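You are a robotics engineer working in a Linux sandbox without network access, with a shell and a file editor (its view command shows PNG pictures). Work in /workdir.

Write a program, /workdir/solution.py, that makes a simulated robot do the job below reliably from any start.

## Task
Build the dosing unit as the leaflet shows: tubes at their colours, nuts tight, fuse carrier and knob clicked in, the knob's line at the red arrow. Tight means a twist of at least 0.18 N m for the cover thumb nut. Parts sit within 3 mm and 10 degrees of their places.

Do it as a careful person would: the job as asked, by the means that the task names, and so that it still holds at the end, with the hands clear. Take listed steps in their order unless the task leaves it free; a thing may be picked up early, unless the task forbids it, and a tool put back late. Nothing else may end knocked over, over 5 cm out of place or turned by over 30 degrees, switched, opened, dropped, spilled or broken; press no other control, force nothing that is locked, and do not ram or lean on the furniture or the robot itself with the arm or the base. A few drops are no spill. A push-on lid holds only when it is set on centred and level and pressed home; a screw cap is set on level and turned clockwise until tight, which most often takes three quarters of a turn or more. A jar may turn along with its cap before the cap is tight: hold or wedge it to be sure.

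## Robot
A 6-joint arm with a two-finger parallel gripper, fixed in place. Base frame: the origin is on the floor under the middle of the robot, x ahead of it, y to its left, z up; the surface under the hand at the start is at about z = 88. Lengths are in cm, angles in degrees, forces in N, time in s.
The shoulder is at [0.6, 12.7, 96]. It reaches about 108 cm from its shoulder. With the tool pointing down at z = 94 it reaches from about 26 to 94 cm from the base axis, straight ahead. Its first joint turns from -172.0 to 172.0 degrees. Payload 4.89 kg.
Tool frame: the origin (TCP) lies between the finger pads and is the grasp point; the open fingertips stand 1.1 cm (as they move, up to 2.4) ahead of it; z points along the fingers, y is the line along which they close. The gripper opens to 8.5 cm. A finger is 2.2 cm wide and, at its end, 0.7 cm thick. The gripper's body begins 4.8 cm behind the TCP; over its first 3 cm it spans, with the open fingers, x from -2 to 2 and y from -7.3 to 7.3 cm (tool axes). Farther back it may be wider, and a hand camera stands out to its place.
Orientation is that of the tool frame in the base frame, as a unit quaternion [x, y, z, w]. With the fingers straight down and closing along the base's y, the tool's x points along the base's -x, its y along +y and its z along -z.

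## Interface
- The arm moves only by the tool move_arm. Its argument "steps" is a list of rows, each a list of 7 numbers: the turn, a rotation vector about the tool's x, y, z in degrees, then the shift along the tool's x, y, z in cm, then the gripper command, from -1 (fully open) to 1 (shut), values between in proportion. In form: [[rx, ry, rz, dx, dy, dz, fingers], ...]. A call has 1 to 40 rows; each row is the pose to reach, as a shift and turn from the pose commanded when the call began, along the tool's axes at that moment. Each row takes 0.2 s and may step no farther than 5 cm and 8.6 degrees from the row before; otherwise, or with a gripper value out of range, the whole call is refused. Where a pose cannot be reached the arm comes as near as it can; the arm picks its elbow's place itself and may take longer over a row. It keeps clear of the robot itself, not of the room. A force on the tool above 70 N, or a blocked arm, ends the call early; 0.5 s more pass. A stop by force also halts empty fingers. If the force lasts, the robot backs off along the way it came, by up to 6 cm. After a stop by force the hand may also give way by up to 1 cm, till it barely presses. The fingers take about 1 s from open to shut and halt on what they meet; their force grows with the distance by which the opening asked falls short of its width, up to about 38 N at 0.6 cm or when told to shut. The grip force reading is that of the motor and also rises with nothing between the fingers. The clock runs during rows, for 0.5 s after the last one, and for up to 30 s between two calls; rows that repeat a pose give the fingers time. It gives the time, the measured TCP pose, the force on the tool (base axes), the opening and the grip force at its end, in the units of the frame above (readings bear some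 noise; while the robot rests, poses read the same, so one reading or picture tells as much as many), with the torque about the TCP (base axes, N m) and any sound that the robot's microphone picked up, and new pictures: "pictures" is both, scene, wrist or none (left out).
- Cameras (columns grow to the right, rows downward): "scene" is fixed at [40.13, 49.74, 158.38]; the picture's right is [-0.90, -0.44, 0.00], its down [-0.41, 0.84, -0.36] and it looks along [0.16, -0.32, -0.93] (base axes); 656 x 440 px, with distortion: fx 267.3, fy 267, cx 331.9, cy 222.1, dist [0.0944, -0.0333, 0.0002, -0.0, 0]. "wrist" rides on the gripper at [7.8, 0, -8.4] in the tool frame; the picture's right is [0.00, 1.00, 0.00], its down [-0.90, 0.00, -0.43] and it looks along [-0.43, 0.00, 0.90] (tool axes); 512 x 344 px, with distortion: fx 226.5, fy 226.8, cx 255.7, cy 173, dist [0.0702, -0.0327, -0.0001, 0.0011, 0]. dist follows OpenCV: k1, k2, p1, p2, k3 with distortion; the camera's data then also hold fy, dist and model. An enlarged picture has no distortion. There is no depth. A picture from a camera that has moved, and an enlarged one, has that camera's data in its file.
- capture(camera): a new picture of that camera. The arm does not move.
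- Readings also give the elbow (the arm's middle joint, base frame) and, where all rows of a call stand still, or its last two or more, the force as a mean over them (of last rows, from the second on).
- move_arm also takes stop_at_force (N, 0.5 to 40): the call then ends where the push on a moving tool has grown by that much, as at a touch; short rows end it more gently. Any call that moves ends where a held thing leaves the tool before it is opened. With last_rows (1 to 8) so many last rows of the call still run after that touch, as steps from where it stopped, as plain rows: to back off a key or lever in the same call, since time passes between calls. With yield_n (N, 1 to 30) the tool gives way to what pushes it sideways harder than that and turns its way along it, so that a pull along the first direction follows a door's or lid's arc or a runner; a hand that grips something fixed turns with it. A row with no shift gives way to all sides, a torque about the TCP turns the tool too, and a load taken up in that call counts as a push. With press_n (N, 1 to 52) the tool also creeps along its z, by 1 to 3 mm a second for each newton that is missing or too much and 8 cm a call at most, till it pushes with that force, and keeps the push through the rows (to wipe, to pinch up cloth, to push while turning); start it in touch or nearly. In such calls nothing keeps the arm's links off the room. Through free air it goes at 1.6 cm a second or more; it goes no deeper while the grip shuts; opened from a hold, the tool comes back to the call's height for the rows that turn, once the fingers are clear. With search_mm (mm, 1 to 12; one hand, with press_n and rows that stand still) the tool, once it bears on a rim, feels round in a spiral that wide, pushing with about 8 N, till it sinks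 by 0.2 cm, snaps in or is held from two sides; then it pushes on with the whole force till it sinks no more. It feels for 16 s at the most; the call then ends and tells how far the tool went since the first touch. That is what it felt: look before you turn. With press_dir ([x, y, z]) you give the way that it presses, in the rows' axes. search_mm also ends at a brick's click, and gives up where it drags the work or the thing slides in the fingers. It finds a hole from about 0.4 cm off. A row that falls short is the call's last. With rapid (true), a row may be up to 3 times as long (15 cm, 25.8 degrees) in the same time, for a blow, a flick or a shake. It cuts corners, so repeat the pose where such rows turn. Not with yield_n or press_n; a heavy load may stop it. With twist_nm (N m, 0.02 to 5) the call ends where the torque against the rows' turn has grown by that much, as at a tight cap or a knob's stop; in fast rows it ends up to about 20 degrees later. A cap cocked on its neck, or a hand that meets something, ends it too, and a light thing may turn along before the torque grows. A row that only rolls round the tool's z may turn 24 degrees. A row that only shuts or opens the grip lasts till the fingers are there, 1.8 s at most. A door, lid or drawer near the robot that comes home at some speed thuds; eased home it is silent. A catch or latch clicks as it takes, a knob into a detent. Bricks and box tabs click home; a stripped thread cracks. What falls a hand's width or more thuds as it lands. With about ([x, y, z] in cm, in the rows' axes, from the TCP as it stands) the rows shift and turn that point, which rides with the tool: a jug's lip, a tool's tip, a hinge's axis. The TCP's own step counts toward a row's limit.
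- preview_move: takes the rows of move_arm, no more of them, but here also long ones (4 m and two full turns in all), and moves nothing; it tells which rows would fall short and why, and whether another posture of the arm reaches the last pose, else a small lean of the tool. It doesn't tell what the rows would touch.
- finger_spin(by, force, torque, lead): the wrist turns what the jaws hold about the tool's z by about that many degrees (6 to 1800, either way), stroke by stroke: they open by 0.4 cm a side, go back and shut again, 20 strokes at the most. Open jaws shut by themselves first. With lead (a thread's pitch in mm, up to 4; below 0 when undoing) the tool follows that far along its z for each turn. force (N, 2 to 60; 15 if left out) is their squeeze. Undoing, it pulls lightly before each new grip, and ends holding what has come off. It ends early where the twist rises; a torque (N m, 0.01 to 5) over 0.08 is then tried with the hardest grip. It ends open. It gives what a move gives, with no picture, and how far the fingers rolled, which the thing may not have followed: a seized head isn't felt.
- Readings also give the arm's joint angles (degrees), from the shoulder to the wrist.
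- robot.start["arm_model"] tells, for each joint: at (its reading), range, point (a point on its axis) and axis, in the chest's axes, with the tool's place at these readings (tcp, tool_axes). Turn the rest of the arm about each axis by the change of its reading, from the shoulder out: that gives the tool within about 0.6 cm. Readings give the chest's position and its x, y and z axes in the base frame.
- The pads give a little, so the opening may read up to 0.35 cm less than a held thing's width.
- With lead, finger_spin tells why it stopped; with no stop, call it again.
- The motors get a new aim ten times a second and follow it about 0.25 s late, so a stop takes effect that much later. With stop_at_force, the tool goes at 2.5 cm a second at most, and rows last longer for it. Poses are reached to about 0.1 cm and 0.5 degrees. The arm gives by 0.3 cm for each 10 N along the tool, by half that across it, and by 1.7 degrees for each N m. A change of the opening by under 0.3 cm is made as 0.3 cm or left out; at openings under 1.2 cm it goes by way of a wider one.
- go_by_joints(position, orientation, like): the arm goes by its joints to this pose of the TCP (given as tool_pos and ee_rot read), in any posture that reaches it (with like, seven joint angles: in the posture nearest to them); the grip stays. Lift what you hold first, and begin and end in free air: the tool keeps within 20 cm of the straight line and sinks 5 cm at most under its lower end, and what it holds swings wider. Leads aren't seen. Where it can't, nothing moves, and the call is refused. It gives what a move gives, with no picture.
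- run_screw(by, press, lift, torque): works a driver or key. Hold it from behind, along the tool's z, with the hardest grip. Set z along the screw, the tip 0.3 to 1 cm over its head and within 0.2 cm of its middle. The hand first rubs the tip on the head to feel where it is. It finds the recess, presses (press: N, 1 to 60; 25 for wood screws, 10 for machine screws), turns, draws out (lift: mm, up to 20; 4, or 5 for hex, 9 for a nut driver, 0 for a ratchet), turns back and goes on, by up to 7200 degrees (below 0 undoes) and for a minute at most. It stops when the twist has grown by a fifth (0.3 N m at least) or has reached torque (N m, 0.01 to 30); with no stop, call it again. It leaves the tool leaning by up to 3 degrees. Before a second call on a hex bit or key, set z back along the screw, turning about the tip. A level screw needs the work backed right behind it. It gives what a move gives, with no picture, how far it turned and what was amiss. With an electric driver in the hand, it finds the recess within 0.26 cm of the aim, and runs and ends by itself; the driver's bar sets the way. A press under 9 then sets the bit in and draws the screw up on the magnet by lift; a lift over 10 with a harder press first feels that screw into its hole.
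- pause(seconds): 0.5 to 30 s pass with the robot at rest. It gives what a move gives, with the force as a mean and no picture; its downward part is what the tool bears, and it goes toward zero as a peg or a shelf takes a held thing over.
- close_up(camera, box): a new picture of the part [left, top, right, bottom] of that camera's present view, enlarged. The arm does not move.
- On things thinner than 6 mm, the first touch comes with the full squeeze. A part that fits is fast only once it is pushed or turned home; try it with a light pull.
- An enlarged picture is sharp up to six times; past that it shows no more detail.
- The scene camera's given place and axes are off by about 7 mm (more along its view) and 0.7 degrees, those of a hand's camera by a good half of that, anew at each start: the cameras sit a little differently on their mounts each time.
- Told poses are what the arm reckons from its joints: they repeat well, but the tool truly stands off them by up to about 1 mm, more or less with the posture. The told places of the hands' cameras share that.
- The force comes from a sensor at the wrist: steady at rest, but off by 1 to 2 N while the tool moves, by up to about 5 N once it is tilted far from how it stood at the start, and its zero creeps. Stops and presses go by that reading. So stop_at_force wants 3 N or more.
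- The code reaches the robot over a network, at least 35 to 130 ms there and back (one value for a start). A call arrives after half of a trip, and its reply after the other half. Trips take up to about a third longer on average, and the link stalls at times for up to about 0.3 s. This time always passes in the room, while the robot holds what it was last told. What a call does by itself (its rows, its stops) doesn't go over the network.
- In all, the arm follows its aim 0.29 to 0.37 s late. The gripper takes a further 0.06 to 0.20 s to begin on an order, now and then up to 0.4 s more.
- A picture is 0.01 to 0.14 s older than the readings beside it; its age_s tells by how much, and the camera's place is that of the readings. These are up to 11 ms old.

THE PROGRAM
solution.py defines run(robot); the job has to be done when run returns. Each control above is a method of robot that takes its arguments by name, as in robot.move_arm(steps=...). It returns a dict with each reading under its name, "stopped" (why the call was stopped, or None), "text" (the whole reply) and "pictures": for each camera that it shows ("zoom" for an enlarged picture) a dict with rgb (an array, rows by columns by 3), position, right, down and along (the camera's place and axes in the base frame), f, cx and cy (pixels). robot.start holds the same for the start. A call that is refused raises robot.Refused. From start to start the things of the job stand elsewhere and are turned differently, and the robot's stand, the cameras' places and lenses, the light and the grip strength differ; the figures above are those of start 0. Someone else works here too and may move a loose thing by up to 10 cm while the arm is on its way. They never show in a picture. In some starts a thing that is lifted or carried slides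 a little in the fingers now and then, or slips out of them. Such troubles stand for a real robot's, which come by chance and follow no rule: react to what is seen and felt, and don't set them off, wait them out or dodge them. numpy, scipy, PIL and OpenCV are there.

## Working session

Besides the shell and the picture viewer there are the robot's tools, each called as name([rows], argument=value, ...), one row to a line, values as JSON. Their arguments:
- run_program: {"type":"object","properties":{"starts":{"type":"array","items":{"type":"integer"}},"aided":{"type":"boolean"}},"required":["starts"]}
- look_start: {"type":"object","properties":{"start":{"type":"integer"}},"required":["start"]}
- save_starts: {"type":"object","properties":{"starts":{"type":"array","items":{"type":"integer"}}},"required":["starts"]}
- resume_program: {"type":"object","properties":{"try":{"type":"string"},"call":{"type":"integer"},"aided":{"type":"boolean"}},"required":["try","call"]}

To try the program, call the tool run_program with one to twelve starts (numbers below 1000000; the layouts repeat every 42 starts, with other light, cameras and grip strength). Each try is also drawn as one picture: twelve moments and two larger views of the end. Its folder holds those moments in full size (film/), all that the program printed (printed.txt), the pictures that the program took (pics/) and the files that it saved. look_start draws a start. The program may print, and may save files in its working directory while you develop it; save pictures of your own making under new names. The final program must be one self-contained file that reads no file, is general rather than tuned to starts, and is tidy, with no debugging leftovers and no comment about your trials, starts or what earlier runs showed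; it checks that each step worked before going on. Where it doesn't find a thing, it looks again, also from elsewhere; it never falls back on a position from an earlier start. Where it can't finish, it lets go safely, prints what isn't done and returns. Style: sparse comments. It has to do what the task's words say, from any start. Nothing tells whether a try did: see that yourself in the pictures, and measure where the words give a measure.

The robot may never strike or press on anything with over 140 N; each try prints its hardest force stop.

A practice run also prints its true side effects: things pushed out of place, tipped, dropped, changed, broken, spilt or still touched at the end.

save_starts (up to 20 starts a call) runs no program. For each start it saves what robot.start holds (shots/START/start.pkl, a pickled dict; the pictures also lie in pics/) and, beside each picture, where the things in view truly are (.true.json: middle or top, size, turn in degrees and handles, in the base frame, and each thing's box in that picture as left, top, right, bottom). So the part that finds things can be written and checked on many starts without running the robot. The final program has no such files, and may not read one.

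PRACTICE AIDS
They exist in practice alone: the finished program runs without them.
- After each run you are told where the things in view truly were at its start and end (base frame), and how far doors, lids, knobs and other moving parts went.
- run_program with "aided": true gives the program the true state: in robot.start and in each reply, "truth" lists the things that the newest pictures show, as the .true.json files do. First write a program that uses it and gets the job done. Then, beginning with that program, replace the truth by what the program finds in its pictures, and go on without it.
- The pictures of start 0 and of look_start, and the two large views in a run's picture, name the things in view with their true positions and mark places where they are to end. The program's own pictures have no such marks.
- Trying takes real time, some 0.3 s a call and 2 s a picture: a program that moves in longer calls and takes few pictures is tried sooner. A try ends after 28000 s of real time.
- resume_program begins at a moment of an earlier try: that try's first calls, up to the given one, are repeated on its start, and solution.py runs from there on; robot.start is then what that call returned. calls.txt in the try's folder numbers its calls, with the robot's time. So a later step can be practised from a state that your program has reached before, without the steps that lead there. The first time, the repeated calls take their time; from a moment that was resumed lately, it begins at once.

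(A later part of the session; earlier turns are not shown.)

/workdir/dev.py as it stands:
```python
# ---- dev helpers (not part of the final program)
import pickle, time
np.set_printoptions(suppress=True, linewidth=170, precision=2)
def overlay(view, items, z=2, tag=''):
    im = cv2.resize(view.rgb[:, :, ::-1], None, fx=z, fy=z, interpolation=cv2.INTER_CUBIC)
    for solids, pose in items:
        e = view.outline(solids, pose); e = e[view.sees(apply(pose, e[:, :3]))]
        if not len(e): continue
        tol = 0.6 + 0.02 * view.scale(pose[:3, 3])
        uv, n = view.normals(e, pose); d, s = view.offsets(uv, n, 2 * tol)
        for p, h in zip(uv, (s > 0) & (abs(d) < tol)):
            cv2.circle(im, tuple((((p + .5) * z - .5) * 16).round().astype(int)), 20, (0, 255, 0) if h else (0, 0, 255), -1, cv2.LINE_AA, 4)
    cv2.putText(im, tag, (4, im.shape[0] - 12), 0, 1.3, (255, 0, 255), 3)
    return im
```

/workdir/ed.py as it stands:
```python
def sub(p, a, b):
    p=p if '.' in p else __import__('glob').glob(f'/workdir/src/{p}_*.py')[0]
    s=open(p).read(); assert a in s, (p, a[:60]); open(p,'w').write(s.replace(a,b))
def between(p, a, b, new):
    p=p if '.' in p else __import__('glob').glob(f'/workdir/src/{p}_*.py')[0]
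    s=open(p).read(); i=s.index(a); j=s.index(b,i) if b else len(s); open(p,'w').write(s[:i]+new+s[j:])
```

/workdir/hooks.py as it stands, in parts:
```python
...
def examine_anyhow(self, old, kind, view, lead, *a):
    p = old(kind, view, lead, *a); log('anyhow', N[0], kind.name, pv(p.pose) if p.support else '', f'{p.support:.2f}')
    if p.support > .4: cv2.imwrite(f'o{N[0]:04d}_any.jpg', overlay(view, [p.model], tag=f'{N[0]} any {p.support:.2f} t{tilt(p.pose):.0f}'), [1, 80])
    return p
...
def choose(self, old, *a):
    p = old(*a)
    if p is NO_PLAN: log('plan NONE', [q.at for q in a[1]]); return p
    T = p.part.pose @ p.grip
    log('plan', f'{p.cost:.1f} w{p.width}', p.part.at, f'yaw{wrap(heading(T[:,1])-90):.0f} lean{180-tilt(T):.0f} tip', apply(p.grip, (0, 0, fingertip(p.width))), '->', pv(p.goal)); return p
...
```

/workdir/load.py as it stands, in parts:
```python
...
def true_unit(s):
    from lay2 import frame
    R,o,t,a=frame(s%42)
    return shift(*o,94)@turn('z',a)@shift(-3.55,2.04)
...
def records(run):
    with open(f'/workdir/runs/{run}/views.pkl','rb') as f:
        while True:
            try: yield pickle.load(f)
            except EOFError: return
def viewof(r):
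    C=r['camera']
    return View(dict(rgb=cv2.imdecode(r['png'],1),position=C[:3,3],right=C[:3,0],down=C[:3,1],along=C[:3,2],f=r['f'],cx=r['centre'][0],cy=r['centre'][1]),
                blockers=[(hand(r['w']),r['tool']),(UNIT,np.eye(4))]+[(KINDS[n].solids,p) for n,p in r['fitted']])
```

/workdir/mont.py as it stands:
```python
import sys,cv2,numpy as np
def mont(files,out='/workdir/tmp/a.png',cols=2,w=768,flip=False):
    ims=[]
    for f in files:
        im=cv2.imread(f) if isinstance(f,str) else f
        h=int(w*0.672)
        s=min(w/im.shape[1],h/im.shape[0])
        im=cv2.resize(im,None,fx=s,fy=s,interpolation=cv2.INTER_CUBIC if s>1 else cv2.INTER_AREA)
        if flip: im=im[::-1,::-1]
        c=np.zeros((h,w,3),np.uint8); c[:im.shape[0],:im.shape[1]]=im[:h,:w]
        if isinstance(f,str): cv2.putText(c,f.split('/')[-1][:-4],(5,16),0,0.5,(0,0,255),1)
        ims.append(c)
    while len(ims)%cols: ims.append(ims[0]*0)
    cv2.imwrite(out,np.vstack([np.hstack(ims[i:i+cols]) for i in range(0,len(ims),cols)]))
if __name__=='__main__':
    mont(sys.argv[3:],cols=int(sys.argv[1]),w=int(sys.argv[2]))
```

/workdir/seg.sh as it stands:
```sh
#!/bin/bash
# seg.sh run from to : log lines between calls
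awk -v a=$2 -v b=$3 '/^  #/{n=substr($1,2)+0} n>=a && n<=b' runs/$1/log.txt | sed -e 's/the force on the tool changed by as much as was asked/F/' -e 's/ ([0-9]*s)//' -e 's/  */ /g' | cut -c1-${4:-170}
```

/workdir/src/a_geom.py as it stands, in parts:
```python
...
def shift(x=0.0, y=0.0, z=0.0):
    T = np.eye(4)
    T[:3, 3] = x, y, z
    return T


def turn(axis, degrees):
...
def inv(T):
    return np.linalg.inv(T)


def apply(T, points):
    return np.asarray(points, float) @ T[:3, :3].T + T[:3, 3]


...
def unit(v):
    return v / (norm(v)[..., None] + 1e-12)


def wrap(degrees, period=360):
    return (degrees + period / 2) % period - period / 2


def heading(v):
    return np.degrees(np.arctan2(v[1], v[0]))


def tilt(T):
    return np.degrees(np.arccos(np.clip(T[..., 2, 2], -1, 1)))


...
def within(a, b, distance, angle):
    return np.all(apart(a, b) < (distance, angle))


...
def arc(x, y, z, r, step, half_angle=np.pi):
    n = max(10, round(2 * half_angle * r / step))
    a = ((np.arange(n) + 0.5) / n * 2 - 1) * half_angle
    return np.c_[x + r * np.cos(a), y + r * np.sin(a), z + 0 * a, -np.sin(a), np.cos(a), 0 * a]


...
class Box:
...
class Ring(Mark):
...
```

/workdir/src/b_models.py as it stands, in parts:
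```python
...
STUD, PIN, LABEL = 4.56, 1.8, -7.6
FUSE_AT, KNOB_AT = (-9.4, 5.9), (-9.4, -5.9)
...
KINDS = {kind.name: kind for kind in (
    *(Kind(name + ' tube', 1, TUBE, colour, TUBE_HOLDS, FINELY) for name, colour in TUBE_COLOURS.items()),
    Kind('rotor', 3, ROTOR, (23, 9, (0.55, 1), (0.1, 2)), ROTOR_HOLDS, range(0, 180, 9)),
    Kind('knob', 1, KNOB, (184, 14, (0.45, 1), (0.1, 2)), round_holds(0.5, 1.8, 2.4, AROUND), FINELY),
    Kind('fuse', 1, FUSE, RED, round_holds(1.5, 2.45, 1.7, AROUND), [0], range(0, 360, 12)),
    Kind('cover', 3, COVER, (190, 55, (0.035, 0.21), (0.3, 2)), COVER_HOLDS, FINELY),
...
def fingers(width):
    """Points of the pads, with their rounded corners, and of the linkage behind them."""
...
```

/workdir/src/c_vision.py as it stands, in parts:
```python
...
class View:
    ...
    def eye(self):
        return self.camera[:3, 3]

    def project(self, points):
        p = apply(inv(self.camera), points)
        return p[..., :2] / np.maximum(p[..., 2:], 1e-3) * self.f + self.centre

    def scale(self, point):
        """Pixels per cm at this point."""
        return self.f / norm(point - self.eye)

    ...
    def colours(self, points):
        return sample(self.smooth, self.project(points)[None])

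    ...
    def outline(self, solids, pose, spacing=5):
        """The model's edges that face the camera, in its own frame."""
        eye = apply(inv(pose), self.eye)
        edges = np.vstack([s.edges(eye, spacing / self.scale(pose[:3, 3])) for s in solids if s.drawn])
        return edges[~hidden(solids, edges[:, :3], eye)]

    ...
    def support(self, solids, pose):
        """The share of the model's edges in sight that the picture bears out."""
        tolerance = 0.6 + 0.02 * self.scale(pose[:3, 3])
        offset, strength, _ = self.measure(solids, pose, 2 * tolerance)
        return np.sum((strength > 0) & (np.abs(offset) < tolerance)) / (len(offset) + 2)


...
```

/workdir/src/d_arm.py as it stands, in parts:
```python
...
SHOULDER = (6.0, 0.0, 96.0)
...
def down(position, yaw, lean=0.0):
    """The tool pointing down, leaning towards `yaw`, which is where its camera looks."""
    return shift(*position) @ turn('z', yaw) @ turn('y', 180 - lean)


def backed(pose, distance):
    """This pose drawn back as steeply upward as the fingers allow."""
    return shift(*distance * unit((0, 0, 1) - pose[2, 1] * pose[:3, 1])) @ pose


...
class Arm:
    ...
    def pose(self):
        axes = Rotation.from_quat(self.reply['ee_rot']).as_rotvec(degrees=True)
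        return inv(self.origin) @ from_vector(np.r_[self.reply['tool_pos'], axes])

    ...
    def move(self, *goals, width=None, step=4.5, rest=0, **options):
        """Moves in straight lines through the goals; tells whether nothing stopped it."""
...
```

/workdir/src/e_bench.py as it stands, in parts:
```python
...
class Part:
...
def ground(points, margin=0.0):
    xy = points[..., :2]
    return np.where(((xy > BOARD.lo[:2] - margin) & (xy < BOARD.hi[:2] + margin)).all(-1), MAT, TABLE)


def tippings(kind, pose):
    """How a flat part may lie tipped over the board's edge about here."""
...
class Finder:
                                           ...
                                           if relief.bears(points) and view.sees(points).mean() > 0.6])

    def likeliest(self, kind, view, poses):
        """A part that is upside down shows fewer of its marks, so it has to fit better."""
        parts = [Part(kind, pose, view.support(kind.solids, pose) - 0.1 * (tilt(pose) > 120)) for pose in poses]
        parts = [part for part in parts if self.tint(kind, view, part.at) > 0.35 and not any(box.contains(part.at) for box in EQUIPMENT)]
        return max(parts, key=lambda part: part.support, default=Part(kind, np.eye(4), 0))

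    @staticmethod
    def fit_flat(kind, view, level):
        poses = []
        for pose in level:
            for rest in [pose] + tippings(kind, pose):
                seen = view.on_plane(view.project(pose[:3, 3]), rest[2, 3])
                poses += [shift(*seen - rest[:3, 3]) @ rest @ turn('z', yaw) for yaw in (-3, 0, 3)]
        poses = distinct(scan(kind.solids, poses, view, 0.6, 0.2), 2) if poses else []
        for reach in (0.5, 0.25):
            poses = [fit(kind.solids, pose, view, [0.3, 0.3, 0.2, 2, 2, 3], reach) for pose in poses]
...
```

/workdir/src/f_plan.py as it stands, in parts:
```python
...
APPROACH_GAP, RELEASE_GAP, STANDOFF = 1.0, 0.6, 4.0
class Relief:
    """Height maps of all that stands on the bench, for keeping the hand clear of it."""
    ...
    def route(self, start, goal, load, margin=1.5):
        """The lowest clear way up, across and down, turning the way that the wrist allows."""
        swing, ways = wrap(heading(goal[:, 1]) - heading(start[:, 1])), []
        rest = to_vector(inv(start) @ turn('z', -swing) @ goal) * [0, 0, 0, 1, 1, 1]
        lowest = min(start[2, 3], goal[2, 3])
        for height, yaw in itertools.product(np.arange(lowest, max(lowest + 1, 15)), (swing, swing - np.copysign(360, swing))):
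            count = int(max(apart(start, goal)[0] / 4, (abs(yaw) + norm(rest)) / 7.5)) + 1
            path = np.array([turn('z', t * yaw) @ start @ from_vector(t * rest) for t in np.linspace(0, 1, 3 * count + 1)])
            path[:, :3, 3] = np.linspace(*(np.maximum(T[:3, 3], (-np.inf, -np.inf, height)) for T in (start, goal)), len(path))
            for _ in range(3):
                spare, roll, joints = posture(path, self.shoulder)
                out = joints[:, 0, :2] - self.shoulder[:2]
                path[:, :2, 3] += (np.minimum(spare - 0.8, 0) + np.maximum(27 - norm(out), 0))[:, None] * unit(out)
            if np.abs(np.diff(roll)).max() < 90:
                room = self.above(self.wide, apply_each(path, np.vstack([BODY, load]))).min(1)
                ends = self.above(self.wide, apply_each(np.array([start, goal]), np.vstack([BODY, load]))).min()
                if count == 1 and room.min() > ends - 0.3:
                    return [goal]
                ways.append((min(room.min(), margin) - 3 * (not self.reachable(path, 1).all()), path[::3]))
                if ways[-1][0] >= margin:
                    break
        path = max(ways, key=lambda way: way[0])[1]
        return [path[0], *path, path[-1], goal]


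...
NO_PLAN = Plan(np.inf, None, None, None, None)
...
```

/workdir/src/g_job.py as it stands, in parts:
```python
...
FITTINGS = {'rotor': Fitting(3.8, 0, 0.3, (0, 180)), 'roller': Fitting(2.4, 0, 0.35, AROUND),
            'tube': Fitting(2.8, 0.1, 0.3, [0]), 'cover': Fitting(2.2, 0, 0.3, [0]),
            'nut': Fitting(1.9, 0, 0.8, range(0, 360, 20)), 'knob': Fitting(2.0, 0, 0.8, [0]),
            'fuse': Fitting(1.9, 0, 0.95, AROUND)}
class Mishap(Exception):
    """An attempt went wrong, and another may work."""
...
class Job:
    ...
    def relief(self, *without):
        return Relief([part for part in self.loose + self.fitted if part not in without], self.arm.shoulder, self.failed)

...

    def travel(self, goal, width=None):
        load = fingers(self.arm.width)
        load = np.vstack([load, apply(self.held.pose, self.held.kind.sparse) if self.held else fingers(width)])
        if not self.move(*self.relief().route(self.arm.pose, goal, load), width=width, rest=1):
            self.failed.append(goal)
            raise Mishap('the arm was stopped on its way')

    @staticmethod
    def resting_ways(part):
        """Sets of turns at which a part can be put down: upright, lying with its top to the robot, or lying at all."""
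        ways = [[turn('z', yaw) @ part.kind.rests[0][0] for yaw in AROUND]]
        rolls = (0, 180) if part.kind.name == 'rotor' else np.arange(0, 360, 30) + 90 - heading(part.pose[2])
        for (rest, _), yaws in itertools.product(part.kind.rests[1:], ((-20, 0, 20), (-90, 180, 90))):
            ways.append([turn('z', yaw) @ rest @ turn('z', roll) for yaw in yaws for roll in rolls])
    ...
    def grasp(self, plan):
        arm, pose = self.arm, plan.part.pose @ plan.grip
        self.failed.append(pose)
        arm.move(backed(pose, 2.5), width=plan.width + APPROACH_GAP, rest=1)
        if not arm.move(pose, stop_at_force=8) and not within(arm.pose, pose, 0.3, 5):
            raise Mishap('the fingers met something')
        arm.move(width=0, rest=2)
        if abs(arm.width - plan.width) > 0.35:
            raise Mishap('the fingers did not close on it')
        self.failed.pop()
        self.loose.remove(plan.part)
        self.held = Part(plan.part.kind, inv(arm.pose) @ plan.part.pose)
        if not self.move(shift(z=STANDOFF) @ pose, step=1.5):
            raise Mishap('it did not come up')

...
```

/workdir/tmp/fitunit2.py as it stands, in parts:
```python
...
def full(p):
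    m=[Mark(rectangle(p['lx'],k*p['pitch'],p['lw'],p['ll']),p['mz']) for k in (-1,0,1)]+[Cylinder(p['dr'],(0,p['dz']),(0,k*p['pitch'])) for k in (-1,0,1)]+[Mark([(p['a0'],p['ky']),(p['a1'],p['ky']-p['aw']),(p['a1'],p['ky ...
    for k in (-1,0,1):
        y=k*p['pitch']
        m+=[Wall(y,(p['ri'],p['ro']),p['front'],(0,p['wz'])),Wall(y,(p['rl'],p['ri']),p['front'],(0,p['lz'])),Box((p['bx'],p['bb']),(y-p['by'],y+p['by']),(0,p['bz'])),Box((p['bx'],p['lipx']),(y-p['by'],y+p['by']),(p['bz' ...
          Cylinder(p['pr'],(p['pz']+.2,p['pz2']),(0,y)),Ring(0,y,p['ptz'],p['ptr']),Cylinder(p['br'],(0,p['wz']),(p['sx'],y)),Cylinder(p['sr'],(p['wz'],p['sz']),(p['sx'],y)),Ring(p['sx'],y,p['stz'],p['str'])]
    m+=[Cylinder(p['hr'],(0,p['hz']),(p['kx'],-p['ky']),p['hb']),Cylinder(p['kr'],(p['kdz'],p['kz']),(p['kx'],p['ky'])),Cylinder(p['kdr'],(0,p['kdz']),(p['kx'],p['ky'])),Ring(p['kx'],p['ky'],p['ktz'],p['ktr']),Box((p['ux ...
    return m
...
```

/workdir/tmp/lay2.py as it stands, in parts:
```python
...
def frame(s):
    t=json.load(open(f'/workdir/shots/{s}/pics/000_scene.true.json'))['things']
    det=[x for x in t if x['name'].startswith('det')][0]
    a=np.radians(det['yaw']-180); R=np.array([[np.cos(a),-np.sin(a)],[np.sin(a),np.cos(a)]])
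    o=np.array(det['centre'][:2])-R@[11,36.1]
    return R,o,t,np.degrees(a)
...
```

```bash
cd /workdir && export OMP_NUM_THREADS=1 OPENBLAS_NUM_THREADS=1; cp -r src tmp/src_v2; python3 - <<'E'
from ed import *
between('g','    def travel(self','    @staticmethod\n    def resting_ways','''    def travel(self, goal, width=None):
        """Goes up and across, then feels its way down."""
        load = fingers(self.arm.width)
        load = np.vstack([load, apply(self.held.pose, self.held.kind.sparse) if self.held else fingers(width)])
        path = self.relief().route(self.arm.pose, goal, load)
        free = self.move(*path, width=width, rest=1)
        if free and not within(path[-1], goal, 0.01, 0.1):
            free = self.move(goal, rest=1, stop_at_force=10)
        if not free:
            self.failed.append(goal)
            raise Mishap('the arm was stopped on its way')

''')
sub('f','return [path[0], *path, path[-1], goal]','return [path[0], *path]')
sub('g',"arm.move(backed(pose, 2.5), width=plan.width + APPROACH_GAP, rest=1)","arm.move(backed(pose, STANDOFF), width=plan.width + APPROACH_GAP, rest=1)")
E
cat > tmp/t4.py <<'E'
exec(open('/workdir/load.py').read())
import types,json
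from lay2 import frame
J=Job.__new__(Job); J.loose=[]; J.fitted=[]; J.held=None; J.failed=[]
def desc(T): return f'y{wrap(heading(T[:,1])-90):.0f}t{180-tilt(T):.0f}'
seats={'rotor':shift(0,0,.06),'roller':shift(1.8,0,.41),'nut':shift(STUD,0,2.9),'knob':shift(*KNOB_AT,.2),'fuse':shift(*FUSE_AT),'cover':shift(0,-11.8,2.6),'blue tube':shift(0,0,.8)}
def parts_of(s):
    U=true_unit(s); out=[]
    for t in frame(s)[2]:
        n={'rotor':'rotor','roller':'roller','cartridge':'blue tube','cover':'cover','nut':'nut'}[t['name'].split()[-1]]; k=KINDS[n]
        c=apply(inv(U),t['centre']); yaw=t['yaw']-heading(U[:,0])+90
        mid=(k.dense.min(0)+k.dense.max(0))/2
        P=shift(*c[:2],ground(c))@turn('z',yaw)@shift(-mid[0],0,0)
        if k.flat and abs(c[2]-mid[2]-P[2,3])>.09:
            T=tippings(k,P)
            if T: P=min(T,key=lambda T:abs(apply(T,mid)[2]-c[2]))
        out.append(Part(k,P))
    return U,out
if __name__=='__main__':
  for s in range(42):
    U,J.loose=parts_of(s); J.arm=types.SimpleNamespace(shoulder=apply(inv(U),SHOULDER),pose=down((0,0,12),0),origin=U)
    for part in J.loose:
        k=part.kind; seat=seats[k.name]; t=time.time()
        p=J.choose(k,[part],[seat@turn('z',a) for a in FITTINGS[k.name.split()[-1]].turns])
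        if p is NO_PLAN: print(s,k.name,part.at.round(1),f'yaw{heading(part.pose[:,0]):.0f} t{tilt(part.pose):.0f} NONE')
        elif p.cost>4.5 or not within(p.goal,seat,1,360): print(s,k.name,part.at.round(1),f'yaw{heading(part.pose[:,0]):.0f} t{tilt(part.pose):.0f} w{p.width} c{p.cost:.1f} {desc(part.pose@p.grip)}',within(p.goal,seat,1,360),f'{time.time()-t:.0f}s')
E
python3 tmp/t4.py
```

```text
2 cover [ 17.  -33.9  -4.5] yaw180 t0 w3 c1.2 y0t10 False 1s
6 cover [ 17.9 -34.2  -4.5] yaw177 t0 w3 c1.2 y-3t10 False 0s
7 cover [ 19.9 -33.2  -4.7] yaw23 t10 w1.2 c5.5 y-67t27 True 0s
8 cover [ 19.7 -33.8  -4.6] yaw104 t12 w1.2 c11.4 y-166t49 False 0s
9 rotor [ 9.7 -9.4 -3.4] yaw-75 t0 w1.6 c4.8 y105t10 True 0s
12 cover [ 19.3 -33.6  -4.6] yaw28 t11 w1.2 c7.2 y118t41 False 0s
13 rotor [ 8.8 14.  -3.4] yaw89 t0 w4.1 c1.1 y-1t0 False 1s
16 rotor [ 8.4 12.4 -3.4] yaw-75 t0 w4.1 c1.7 y15t10 False 1s
17 cover [ 20.1 -31.6  -4.7] yaw-16 t10 w3 c1.3 y-16t3 False 0s
20 rotor [ 9.  -8.2 -3.4] yaw-88 t0 w1.6 c5.0 y-88t0 True 0s
21 rotor [ 8.9 -2.  -3.4] yaw-112 t0 w1.6 c7.7 y68t30 True 0s
21 cover [ 16.4 -34.   -4.5] yaw123 t0 w1.2 c7.0 y-147t45 False 0s
22 cover [ 19.1 -37.7  -4.5] yaw112 t0 w3 c2.4 y-68t10 False 0s
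23 cover [ 19.1 -34.2  -4.5] yaw44 t11 w1.2 c5.1 y-46t24 True 0s
24 rotor [ 8.7 -2.3 -3.4] yaw83 t0 w4.1 c1.1 y-7t0 False 1s
25 rotor [ 9.5  2.4 -3.4] yaw-70 t0 w1.6 c4.9 y-70t30 True 0s
26 cover [ 20.1 -35.5  -4.7] yaw58 t10 w1.2 c5.8 y-32t22 True 0s
27 cover [ 20.3 -33.   -4.7] yaw-18 t10 w3 c6.1 y-18t36 False 0s
31 cover [ 19.  -33.   -4.5] yaw172 t0 w3 c2.1 y-8t10 False 0s
36 cover [ 20.4 -32.5  -4.6] yaw6 t12 w3 c3.4 y6t18 False 0s
37 rotor [ 8.9 -6.5 -3.4] yaw103 t0 w1.6 c7.9 y-77t10 True 0s
41 cover [ 20.5 -34.2  -4.7] yaw-42 t9 w3 c4.6 y-42t24 False 0s
```

```bash
cd /workdir && export OMP_NUM_THREADS=1 OPENBLAS_NUM_THREADS=1; cd runs; ls 016_start2 016_start3 016_start5 | grep -E "o0(21[2-9]|23[3-9]|26[0-9]|47[0-3]|8[6-9][0-9]|9[0-9][0-9])_" | tr '\n' ' ' | cut -c1-100; cd ..; grep -n "TEST" runs/016_start[235]/log.txt | grep -v END | cut -c1-120; ./seg.sh 016_start2 860 995 150 | grep -v " 0.[0-4][0-9]$" | grep -v "steps=[123] " | cut -c1-130
```

```text
o0212_any.jpg o0212_ex_roller.jpg o0216_gl.jpg o0217_ex_roller.jpg o0218_any.jpg o0218_ex_roller.jpg
runs/016_start2/log.txt:77:  #80 (3s) t118 steps=6 [3.35 0.45 9.19] y-176 l0 j162 F[-0.2, 0.2, 0.0] M0.0 w3.08 g0.0 hear
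runs/016_start2/log.txt:155:  #135 (4s) t242 steps=7 [-1.8  11.78  8.32] y-0 l0 j-5 F[-0.7, 0.2, -0.4] M0.0 w3.2 g0.1 TE
runs/016_start2/log.txt:233:  #190 (4s) t348 steps=8 [1.48 3.56 8.23] y1 l10 j-14 F[-0.6, 0.1, 0.5] M-0.02 w3.2 g0.1 TES
runs/016_start2/log.txt:1458:  #867 (6s) t1214 steps=11 [-12.46  23.98   8.08] y58 l0 j-51 F[-0.6, -0.5, 0.3] M0.01 w2.8
runs/016_start2/log.txt:1896:  #1178 (7s) t1832 steps=15 [ 4.57 11.82  7.37] y-140 l0 j136 F[-0.1, -0.6, 0.4] M0.02 w4.0
runs/016_start3/log.txt:60:  #69 (5s) t82 steps=11 [ 2.92 11.99  8.99] y14 l0 j-18 F[0.5, 0.3, 0.1] M-0.02 w3.04 g0.1 TE
runs/016_start3/log.txt:144:  #128 (6s) t213 steps=20 [  0.1  -11.78   6.86] y180 l0 j155 F[0.0, 0.6, 0.1] M-0.03 w3.04 
runs/016_start3/log.txt:181:  #154 (3s) t268 steps=6 [-1.   14.5   8.48] y4 l1 j-6 F[-0.1, 0.3, -0.9] M-0.02 w3.2 g0.1 h
runs/016_start3/log.txt:226:  #187 (7s) t325 steps=11 [-1.86 11.84  5.95] y0 l0 j-5 F[0.0, 0.1, 0.1] M-0.01 w3.28 g0.0 T
runs/016_start3/log.txt:285:  #228 (4s) t394 steps=10 [-1.81  0.01  5.91] y-0 l0 j-16 F[0.4, 0.5, -0.2] M0.0 w3.28 g0.1 
runs/016_start3/log.txt:1696:  #1019 (3s) t1412 steps=5 [ 2.24 30.11  8.34] y14 l1 j-3 F[-0.5, 0.1, -0.3] M-0.01 w2.89 g
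runs/016_start3/log.txt:1798:  #1092 (5s) t1543 steps=6 [  8.   -11.15   8.79] y-115 l0 j93 F[0.2, -0.2, -0.1] M0.02 w4.
runs/016_start5/log.txt:105:  #102 (3s) t146 steps=8 [ 4.74 -3.46  9.63] y-34 l10 j16 F[0.4, -0.3, -0.6] M0.02 w3.04 g0.
runs/016_start5/log.txt:212:  #177 (4s) t290 steps=8 [0.94 3.63 8.35] y-8 l0 j-5 F[-0.7, -0.6, -0.6] M0.0 w3.28 g0.2 TES
runs/016_start5/log.txt:1290:  #773 (8s) t1039 steps=17 [-5.07 11.69  8.43] y90 l0 j-95 F[0.2, -0.6, -0.4] M0.0 w2.89 g0
runs/016_start5/log.txt:1670:  #1052 (4s) t1620 steps=12 [-8.82  2.13  7.99] y12 l0 j-27 F[0.0, -0.1, -0.8] M0.0 w3.25 g
 #861 t1204 steps=12 [-15.5 33.43 0.97] y117 l3 j-101 F[0.2, -0.6, 0.3] M0.0 w6.44 g0.0 stops so far: 2
examine 862 pink tube [-15.4 33.6 -4.9] [-19.92 31.11 -6.01] yaw-152.4 tilt0.4 0.74
plan 1.4 w1.4 [-15.36 33.48 -4.81] yaw118 lean0 tip [-5.14 -0. 0.65] -> [0. 0. 0.8] yaw0.0 tilt0.0
 #867 t1214 steps=11 [-12.46 23.98 8.08] y58 l0 j-51 F[-0.6, -0.5, 0.3] M0.01 w2.88 g0.1 stops so far: 2 | TEST left the tool
MISHAP 867 it left the fingers
 #870 t1222 steps=13 [-12.47 23.88 12. ] y0 l0 j7 F[0.0, -0.4, -0.4] M-0.01 w8.51 g0.0 stops so far: 2
glance 871 ['pink tube']
examine 872 pink tube [-14.6 19.7 -4.8] [-19.77 21.03 -5.88] yaw165.0 tilt4.2 0.59
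anyhow 872 pink tube [-19.09 21.1 -7.68] yaw166.3 tilt30.5 0.57
 #874 t1231 steps=8 [-20.31 29.98 11.99] y0 l0 j16 F[0.6, -0.4, 0.2] M0.0 w8.51 g0.1 stops so far: 2
glance 875 ['pink tube']
examine 876 pink tube [-14.6 19.7 -4.8] [-19.73 21.01 -5.98] yaw166.9 tilt1.2 0.50
anyhow 876 pink tube [-19.08 20.62 -7.5 ] yaw166.0 tilt9.2 0.55
 #878 t1242 steps=10 [-4.29 31.96 11.94] y0 l0 j14 F[-0.2, -1.0, -0.2] M0.0 w8.51 g0.0 stops so far: 2
glance 879 ['pink tube']
examine 880 pink tube [-14.7 19.6 -4.8] [-19.77 21.16 -5.53] yaw166.2 tilt10.3 0.56
 #881 t1249 steps=11 [ 0. 9.98 12.06] y0 l0 j-6 F[-0.5, -0.6, 0.0] M-0.02 w8.51 g0.0 stops so far: 2
glance 882 ['pink tube']
 #884 t1257 steps=11 [-20.32 0.04 12.05] y0 l0 j-22 F[-0.3, 0.1, 0.2] M-0.01 w8.51 g0.1 stops so far: 2
glance 885 ['pink tube']
examine 886 pink tube [-14.6 19.6 -4.8] [-19.86 20.86 -5.8 ] yaw166.1 tilt0.5 0.52
 #888 t1269 steps=15 [14.73 11.99 11.99] y0 l0 j-4 F[-0.1, -1.0, 0.5] M0.01 w8.51 g0.2 stops so far: 2
glance 889 ['pink tube']
 #890 t1272 steps=11 [12.85 35.25 12. ] y0 l0 j13 F[0.0, -0.8, -0.2] M-0.02 w8.51 g0.1 stops so far: 2
glance 891 ['pink tube']
 #892 t1276 steps=17 [-0.08 -9.97 12.03] y0 l0 j-24 F[-0.4, -0.5, 0.4] M0.0 w8.51 g0.1 stops so far: 2
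glance 893 ['pink tube']
 #895 t1283 steps=9 [ 14.6 -13.97 11.99] y0 l0 j-22 F[-0.5, -0.8, 0.0] M-0.03 w8.51 g0.1 stops so far: 2
glance 896 ['pink tube']
 #897 t1287 steps=15 [-20.42 -29.92 11.99] y-0 l0 j-51 F[0.1, 0.1, -0.1] M-0.02 w8.51 g0.0 stops so far: 2
glance 898 ['pink tube']
 #900 t1293 steps=10 [ -4.36 -31.92 11.99] y-0 l0 j-42 F[-0.8, -1.2, 0.1] M0.0 w8.51 g0.0 stops so far: 2
glance 901 ['pink tube']
 #902 t1296 steps=9 [ 9.36 -35.19 12.02] y0 l0 j-37 F[-0.2, -0.4, 0.0] M0.0 w8.51 g0.0 stops so far: 2
glance 903 ['pink tube']
 #904 t1301 steps=21 [-12.41 24.01 12. ] y0 l0 j7 F[0.1, -0.8, 0.2] M-0.02 w8.51 g0.1 stops so far: 2
glance 905 ['pink tube']
examine 906 pink tube [-14.6 19.7 -4.8] [-19.77 21.02 -5.89] yaw164.9 tilt4.7 0.62
anyhow 906 pink tube [-19.45 21.04 -6.18] yaw148.5 tilt168.1 0.50
plan 4.4 w1.4 [-14.78 19.77 -4.7 ] yaw75 lean15 tip [-5.14 0.1 0.66] -> [0. 0. 0.8] yaw0.0 tilt0.0
 #907 t1310 steps=17 [-14.66 20.21 1.08] y75 l15 j-64 F[0.1, -0.5, -0.5] M0.01 w6.39 g0.0 stops so far: 2
examine 908 pink tube [-14.8 19.8 -4.7] [-19.76 21.08 -6.21] yaw166.6 tilt2.8 0.62
anyhow 908 pink tube [-19.79 21.1 -6.3 ] yaw166.6 tilt3.2 0.64
plan 5.6 w1.4 [-14.76 19.83 -5.06] yaw77 lean7 tip [-5.14 0.07 0.81] -> [0. 0. 0.8] yaw0.0 tilt0.0
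 #913 t1326 steps=29 [-5.16 -0.39 6.81] y-90 l10 j69 F[-0.3, -0.6, 0.1] M-0.01 w1.4 g28.8 stops so far: 2
hold 914 pink tube [ 0.06 0. -0.86 0.31 2.83 0.11] 0.64
hold 916 pink tube [ 0.02 -0.03 -0.06 -0.08 0.6 0.25] 0.6
unit [ 0.02 -0.03 0. ] 0.61
 #918 t1332 steps=12 stop_a=6 [-5.1 -0.34 3.9 ] y-90 l7 j70 F[0.1, -0.8, 1.4] M0.01 w1.4 g28.8 stops so far: 2 | stopped in row 10
lowered 0.78
hold 921 pink tube [-0.01 -0.05 -0.08 0.19 0.2 -0.1 ] 0.66
unit [ 0.02 -0.06 -0. ] 0.64
 #923 t1340 steps=12 stop_a=8 [-5.09 -0.22 3.98] y-90 l6 j71 F[-0.6, -0.9, 0.9] M0.0 w1.4 g28.6 stops so far: 2 | stopped in row 1
lowered 0.93
hold 926 pink tube [ 0.03 0. -0.05 0.14 0.21 -0.23] 0.67
unit [ 0.05 -0.04 -0. ] 0.66
 #928 t1346 steps=13 stop_a=10 [-5.08 -0.32 4.36] y-90 l6 j70 F[-2.3, -1.9, 1.4] M0.03 w1.4 g28.4 stops so far: 2 | stopped in row
lowered 1.37
hold 931 pink tube [-0.02 0.05 -0.07 -0.35 -1.55 0.31] 0.63
unit [ 0.02 -0.06 -0. ] 0.63
 #933 t1353 steps=13 stop_a=12 [-5.12 -0.32 3.89] y-90 l7 j70 F[0.0, -0.6, 1.3] M0.02 w1.4 g28.6 stops so far: 2 | stopped in row 
lowered 0.97
MISHAP 934 it did not go on
 #935 t1356 steps=24 stop_a=4 [-5.08 -0.26 3.92] y-90 l8 j70 F[-0.4, -0.5, 1.0] M-0.02 w1.4 g28.7 stops so far: 2 | stopped in row
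 #938 t1364 steps=19 [-0.02 -0.03 11.97] y-0 l0 j-15 F[-0.7, -0.8, 0.0] M-0.02 w8.51 g0.1 stops so far: 2
glance 939 ['pink tube']
anyhow 940 pink tube [-0.08 -0. 1.23] yaw0.3 tilt2.3 0.72
plan 2.1 w1.4 [-5.19 -0.06 2.56] yaw90 lean2 tip [-5.14 0. 0.65] -> [0. 0. 0.8] yaw0.0 tilt0.0
 #941 t1373 steps=18 [-5.03 -0.1 8.39] y90 l2 j-107 F[0.3, -0.7, 0.6] M-0.01 w6.44 g0.0 stops so far: 2
anyhow 942 pink tube [-0.05 0.05 1.27] yaw-0.5 tilt3.4 0.77
plan 2.1 w1.4 [-5.11 0.09 2.77] yaw90 lean3 tip [-5.14 0. 0.65] -> [0. 0. 0.8] yaw0.0 tilt0.0
hold 948 pink tube [ 0.04 0. -0.29 0.57 -0.55 -0.34] 0.61
hold 950 pink tube [ 0.06 0.01 0.02 0.2 0.87 -0.73] 0.63
unit [ 0.02 0.01 -0. ] 0.74
 #952 t1390 steps=12 stop_a=6 [-5.15 0.18 5.15] y89 l1 j-105 F[-0.7, -1.4, 0.0] M0.04 w1.4 g28.6 stops so far: 2 | stopped in row 
lowered 1.5
hold 955 pink tube [ 0.02 0.07 -0.08 0.24 0.11 0.2 ] 0.55
unit [ 0. 0. -0.] 0.69
 #957 t1396 steps=12 stop_a=8 [-5.08 0.14 6.22] y89 l1 j-106 F[0.0, -0.3, -0.3] M-0.01 w1.4 g28.3 stops so far: 2 | stopped in row
lowered 2.65
hold 960 pink tube [ 0.07 0.01 -0.14 0.49 -2.31 0.1 ] 0.72
unit [ 0.04 -0. -0.01] 0.72
 #962 t1402 steps=13 stop_a=10 [-5.12 0.2 5.73] y90 l2 j-105 F[1.8, 0.5, -0.1] M0.09 w1.4 g29.3 stops so far: 2 | stopped in row 6
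lowered 2.31
hold 965 pink tube [ 0.15 -0.02 -0.01 0.33 -12.14 0.26] 0.7
 #966 t1407 steps=7 [-5.11 0.82 6.17] y89 l14 j-100 F[1.0, -1.1, 2.4] M-0.01 w1.4 g29.0 stops so far: 2
hold 967 pink tube [ 0.09 -0.01 0.05 -0.1 -4.96 0.24] 0.65
hold 969 pink tube [-0.08 0.08 0.09 0.14 -5.4 1.53] 0.64
unit [0.01 0.01 0. ] 0.68
 #971 t1412 steps=13 stop_a=12 [-5. 1.15 5.01] y91 l25 j-97 F[-1.2, -1.3, 0.6] M0.07 w1.4 g28.4 stops so far: 2 | stopped in row 8
lowered 1.75
MISHAP 972 it did not go on
 #973 t1415 steps=25 stop_a=4 [-5.01 0.89 5.23] y91 l24 j-98 F[0.2, -0.9, -0.7] M-0.06 w1.4 g28.7 stops so far: 2 | stopped in row
 #976 t1424 steps=21 [ 0.04 0.08 12.01] y0 l0 j-15 F[-0.3, -0.6, 0.3] M0.0 w8.51 g0.0 stops so far: 2
glance 977 ['pink tube']
anyhow 978 pink tube [ 0. -0.14 3.01] yaw88.9 tilt171.8 0.78
plan NONE [array([-5.14, -0.33, 1.84])]
MISHAP 978 there is no room to take it
glance 982 ['pink tube']
anyhow 983 pink tube [-0. -0.16 3.01] yaw88.3 tilt171.7 0.76
plan NONE [array([-5.15, -0.36, 1.85])]
MISHAP 983 there is no room to take it
glance 987 ['pink tube']
anyhow 988 pink tube [-0. -0.16 3.02] yaw88.5 tilt171.8 0.78
plan NONE [array([-5.15, -0.36, 1.85])]
MISHAP 988 there is no room to take it
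glance 992 ['pink tube']
anyhow 993 pink tube [-0. -0.16 3.02] yaw88.4 tilt171.7 0.79
plan NONE [array([-5.15, -0.36, 1.86])]
MISHAP 993 there is no room to take it
```

```bash
cd /workdir/runs/016_start2 && python3 ../../mont.py 3 520 o0862_ex*.jpg o0872_ex*.jpg o0906_any.jpg o0908_ex*.jpg o0916_h*.jpg o0978_any.jpg
```

```text
(no output)
```

View /workdir/tmp/a.png

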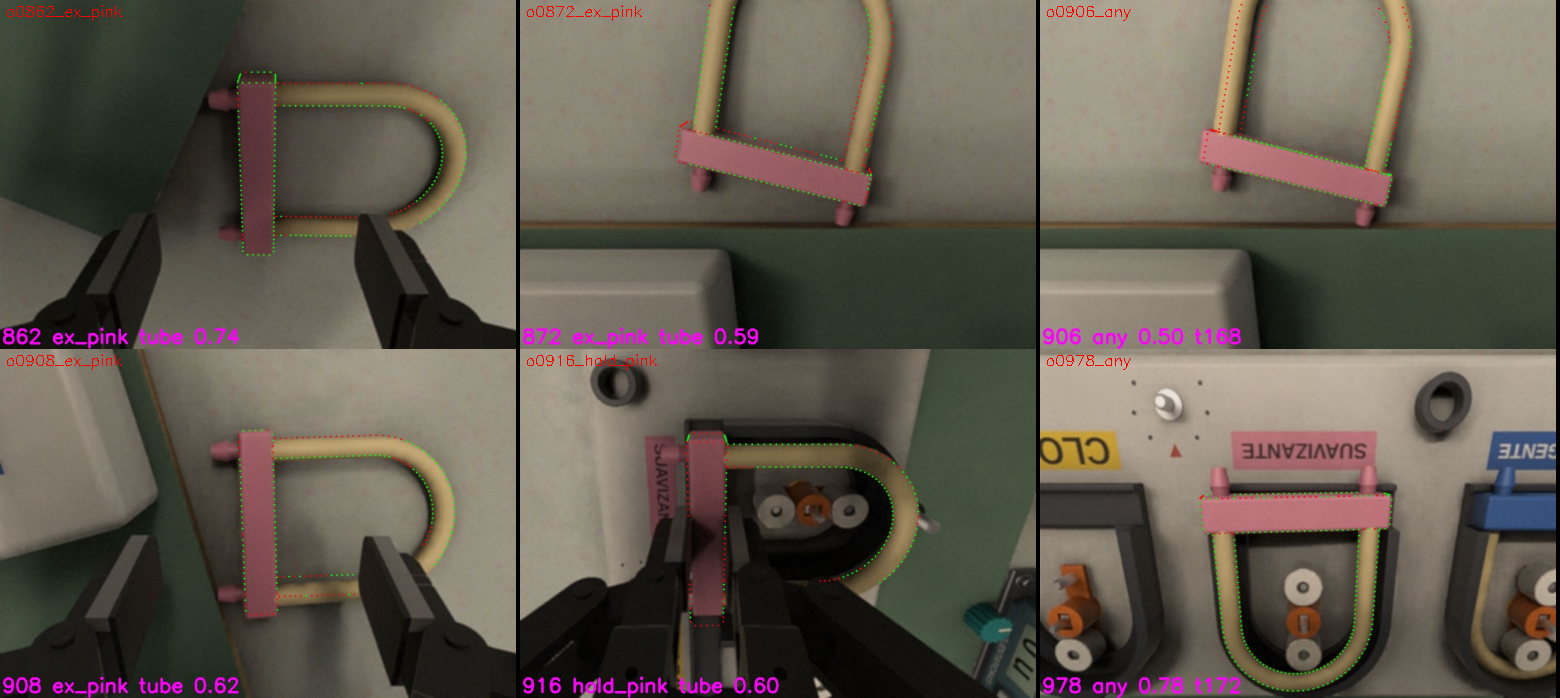

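```bash
cd /workdir && ./seg.sh 017_start6 299 331 260 | grep -v " 0.[0-4][0-9]$" | cut -c1-230 | head -42; grep -h -B2 "left the tool" runs/014*/log.txt | cut -c1-260 | sed 's/  */ /g'
```

```text
 #300 t484 steps=18 [ 20.72 -34.45 2.03] y-3 l10 j-34 F[-0.6, 0.9, 0.3] M0.0 w8.03 g0.1 
examine 301 cover [ 18.1 -34.3 -4.6] [ 18.65 -34.31 -4.91] yaw177.4 tilt0.2 0.94
plan 3.4 w1.2 [ 17.95 -34.27 -4.61] yaw87 lean10 tip [-2.3 -0.5 0.55] -> [ 0. -11.8 2.6] yaw0.0 tilt0.0
 #302 t491 steps=20 [ 20.98 -33.53 2.02] y87 l10 j-121 F[-0.2, 0.5, 0.8] M0.03 w6.23 g0.1 
examine 303 cover [ 18. -34.3 -4.6] [ 18.65 -34.28 -4.81] yaw177.5 tilt0.3 0.91
plan 3.0 w1.2 [ 17.95 -34.24 -4.51] yaw87 lean10 tip [-2.3 -0.5 0.55] -> [ 0. -11.8 2.6] yaw0.0 tilt0.0
 #304 t493 steps=2 [ 20.97 -33.53 0.63] y87 l10 j-121 F[-0.4, 0.1, 0.7] M0.02 w2.23 g0.0 
 #305 t495 steps=1 stop_a=8 [ 21.01 -33.44 -1.86] y87 l10 j-121 F[-0.5, 0.2, 0.8] M0.01 w2.23 g0.1 
 #306 t497 steps=3 [ 21. -33.44 -1.85] y87 l10 j-121 F[-0.6, 0.3, 0.8] M0.01 w1.19 g29.7 
 #307 t498 steps=3 [ 21.03 -33.45 2.05] y87 l10 j-121 F[-0.2, -0.2, 0.5] M-0.02 w0.0 g23.1 stopped in row 3: the held thing left the tool
MISHAP 307 it left the fingers
 #308 t500 steps=3 [ 21.03 -33.45 2.09] y87 l10 j-121 F[-0.2, -0.1, 0.6] M-0.01 w0.61 g0.1 
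 #309 t501 steps=3 [ 20.93 -33.41 6. ] y87 l10 j-121 F[0.2, 0.9, 0.2] M0.01 w0.61 g0.0 
 #310 t506 steps=19 [ 15.35 -30.55 12.04] y0 l0 j-36 F[-0.2, 0.8, -0.2] M-0.02 w8.53 g0.0 
glance 311 ['cover']
examine 313 cover [ 18. -34.3 -4.5] [ 18.69 -34.33 -4.93] yaw177.3 tilt0.2 0.77
anyhow 313 cover [ 18.69 -34.33 -4.93] yaw177.3 tilt0.2 0.77
plan 3.4 w1.2 [ 17.99 -34.29 -4.63] yaw87 lean10 tip [-2.3 -0.5 0.55] -> [ 0. -11.8 2.6] yaw0.0 tilt0.0
 #314 t522 steps=18 [ 21.01 -33.56 2.03] y87 l10 j-121 F[-0.3, 0.2, 0.1] M0.02 w6.23 g0.1 
examine 315 cover [ 18. -34.3 -4.6] [ 18.68 -34.31 -4.84] yaw177.5 tilt0.2 0.91
plan 1.5 w3 [ 17.98 -34.28 -4.54] yaw-3 lean10 tip [-2.4 0. 0.66] -> [-20.3 -0. -6. ] yaw180.0 tilt0.0
 #316 t528 steps=20 [ 20.62 -34.36 2.1 ] y-2 l10 j-35 F[-0.3, 0.6, 0.1] M0.0 w8.03 g0.0 
examine 317 cover [ 18. -34.3 -4.5] [ 18.68 -34.31 -4.87] yaw177.4 tilt0.2 0.91
plan 3.3 w1.2 [ 17.98 -34.28 -4.57] yaw87 lean10 tip [-2.3 -0.5 0.55] -> [ 0. -11.8 2.6] yaw0.0 tilt0.0
 #318 t535 steps=20 [ 20.98 -33.46 2.06] y87 l10 j-121 F[-0.1, 0.5, 0.6] M0.0 w6.23 g0.0 
examine 319 cover [ 18. -34.3 -4.6] [ 18.66 -34.3 -4.81] yaw177.5 tilt0.3 0.91
plan 2.7 w1.2 [ 17.96 -34.27 -4.51] yaw88 lean10 tip [-2.3 -0.3 0.59] -> [ 0. -11.8 2.6] yaw0.0 tilt0.0
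 #320 t537 steps=2 [ 20.98 -33.63 0.68] y87 l10 j-121 F[-0.3, 0.3, 0.4] M0.0 w2.23 g0.1 
 #321 t538 steps=1 stop_a=8 [ 21.02 -33.69 -1.81] y87 l10 j-121 F[-0.3, 0.4, 0.2] M0.02 w2.23 g0.1 
 #322 t540 steps=3 [ 21.01 -33.7 -1.81] y87 l10 j-121 F[-0.3, 0.1, 0.7] M0.02 w1.19 g30.2 
 #323 t542 steps=3 [ 20.95 -33.66 2.15] y87 l10 j-121 F[-0.6, -0.3, -0.3] M-0.01 w1.19 g29.5 
 #324 t549 steps=30 [ -2.36 -12.56 7.74] y-90 l10 j54 F[-0.4, 0.9, -0.7] M-0.03 w1.19 g30.1 
hold 325 cover [ 0.02 -0. 0.02 -0.11 -0.34 0.18] 0.88
unit [ 0.07 -0.03 -0. ] 0.9
 #326 t550 steps=1 [ -2.29 -12.61 7.82] y-90 l10 j54 F[-0.4, 0.9, -1.0] M-0.04 w1.19 g30.3 
 #327 t553 steps=10 stop_a=6 [ -2.28 -12.62 5.6 ] y-90 l10 j54 F[-0.5, 0.3, 0.0] M-0.02 w1.19 g30.2 stopped in row 10: F
lowered -0.01
 #328 t555 steps=3 [ -2.28 -12.62 5.6 ] y-90 l10 j54 F[-0.7, 0.5, -0.8] M-0.03 w1.8 g0.2 
 #329 t556 steps=3 [ -2.32 -12.59 9.57] y-90 l10 j54 F[-0.5, 0.5, -1.0] M-0.03 w1.8 g0.1 
 #330 t558 steps=1 [ -2.32 -12.59 9.56] y-90 l10 j54 F[-0.5, 0.7, -0.7] M-0.04 w8.53 g0.1 
unit [ 0.09 -0.01 -0. ] 0.77
seated 331 cover [ 0.06 -0.08 -0.03 0.38 0.15 0.24] 0.9
 #397 (1s) t681 steps=1 stop_a=8 [ 8.72 -24.15 -2.07] y125 l0 j-142 F[0.5, -0.8, 0.4] M0.05 w3.52 g0.0 
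 #398 (7s) t683 steps=3 [ 8.72 -24.15 -2.06] y125 l0 j-142 F[0.7, -0.6, 1.0] M0.04 w2.48 g37.3 
 #399 (4s) t684 steps=3 [ 8.76 -24.05 1.96] y125 l0 j-142 F[0.5, -0.1, 0.0] M0.01 w0.0 g17.2 stopped in row 3: the held thing left the tool
--
 #181 (2s) t277 steps=3 [16.42 23.17 -1.77] y-136 l10 j136 F[0.4, 0.0, 1.2] M0.04 w1.81 g40.6 
 #182 (2s) t278 steps=3 [16.45 23.16 2.25] y-135 l10 j135 F[0.7, -0.4, 0.6] M0.03 w1.81 g41.1 
 #183 (5s) t280 steps=16 [9. 6.14 9.3 ] y-157 l10 j145 F[0.6, 0.6, 0.4] M0.03 w0.0 g30.0 heard: thud | stopped in row 8: the held thing left the tool
```

```bash
cd /workdir && export OMP_NUM_THREADS=1 OPENBLAS_NUM_THREADS=1; cat > tmp/t5.py <<'E'
exec(open('/workdir/load.py').read())
cv2.setNumThreads(1)
out=[]
for run in sys.argv[2:]:
    for r in records(run):
        if r['tag'].startswith(('ex_roller','ex_nut')):
            k=KINDS[r['kind']]; v=viewof(r); F=Finder(r['white']); c=[]
            s=float(r['tag'].split()[-1])
            if s>.6: c.append(('ex',r['pose'],s))
            if s<.87 and glob.glob(f'runs/{run}/o{r["n"]:04d}_any.jpg'):
                R=Relief([Part(KINDS[n],p) for n,p in r['fitted']],np.array([-60,0,2.]),[])
                p=F.examine_anyhow(k,v,r['lead'],R,[])
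                if p.support>.62: c.append(('any',p.pose,p.support))
            out+=[(run,r,*x) for x in c]
pickle.dump(out,open(sys.argv[1],'wb')); print(len(out))
E
(time python3 tmp/t5.py tmp/c1.pkl 016_start2 016_start3 014_start1 014_start7) 2>&1 | head -3 & python3 tmp/t5.py tmp/c2.pkl 016_start4 016_start5 017_start8 017_start6 014_start18 014_start39; wait
```

```text
207
Still running in the background as job /tmp/bash_jobs.1000/ec8b696aaf10 (pid 5639).
```

```bash
cd /workdir && export OMP_NUM_THREADS=1 OPENBLAS_NUM_THREADS=1; while [ ! -f /tmp/bash_jobs.1000/ec8b696aaf10/rc ]; do sleep 5; done; cat > tmp/t6.py <<'E'
exec(open('/workdir/load.py').read())
C=pickle.load(open('tmp/c1.pkl','rb'))+pickle.load(open('tmp/c2.pkl','rb'))
def thumb(v,k,pose,txt):
    c=v.project(apply(pose,(0,0,k.height/2))); h=2*v.scale(pose[:3,3]); z=60/h
    im=cv2.warpAffine(v.rgb[:,:,::-1],np.array([[z,0,(h-c[0])*z],[0,z,(h-c[1])*z]]),(120,120))
    e=v.outline(k.solids,pose,12)
    for p in v.project(apply(pose,e[:,:3])): cv2.circle(im,tuple(((p-c+h)*z).round().astype(int)),0,(0,0,255))
    for i,t in enumerate(txt): cv2.putText(im,t,(1,11+105*i),0,.4,(0,255,255))
    return im
rows=[]
for run,r,how,pose,s in C:
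    k=KINDS[r['kind']]
    if k.name!='roller': continue
    v=viewof(r); eye=apply(inv(pose),v.eye); z=k.height if eye[2]>0 else 0.03
    facing=abs(unit(eye-(0,0,z))[2])
    rim=v.support([Ring(.9,z),Box((0,.01),(0,.01),(.8,.81),drawn=False)],pose); bore=v.support([Ring(.284,z),Box((0,.01),(0,.01),(.8,.81),drawn=False)],pose)
    g=lambda rad:(v.colours(apply(pose,arc(0,0,z,rad,.1)[:,:3]))[0]/r['white']).mean(1)
    face=g(.6); hole=g(.12)
    rows.append((s,facing,rim,bore,hole.mean()/(face.mean()+1e-6),face.std()/(face.mean()+1e-6),face.mean(),thumb(v,k,pose,[f'{s:.2f} f{facing:.2f} b{bore:.2f}'.replace('0.','.'),f'{hole.mean()/face.mean():.2f} {face.std()/face.mean():.2f} {face.mean():.2f}'.replace('0.','.')])))
pickle.dump(rows,open('tmp/rows.pkl','wb'))
good=[x for x in rows if x[4]<.85 and x[5]<.12 and x[1]>.2]; bad=[x for x in rows if not(x[4]<.85 and x[5]<.12 and x[1]>.2)]
print(len(good),len(bad))
def sheet(xs): 
    xs=[x[-1] for x in xs]; return np.vstack([np.hstack(xs[i:i+15]) for i in range(0,len(xs),15)])
cv2.imwrite('tmp/a.png',np.vstack([sheet(sorted(good,key=lambda x:x[0])[:60]),np.full((10,1800,3),255,np.uint8),sheet(sorted(bad,key=lambda x:-x[0])[:75])]))
E
python3 tmp/t6.py
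```

```text
161 303
```

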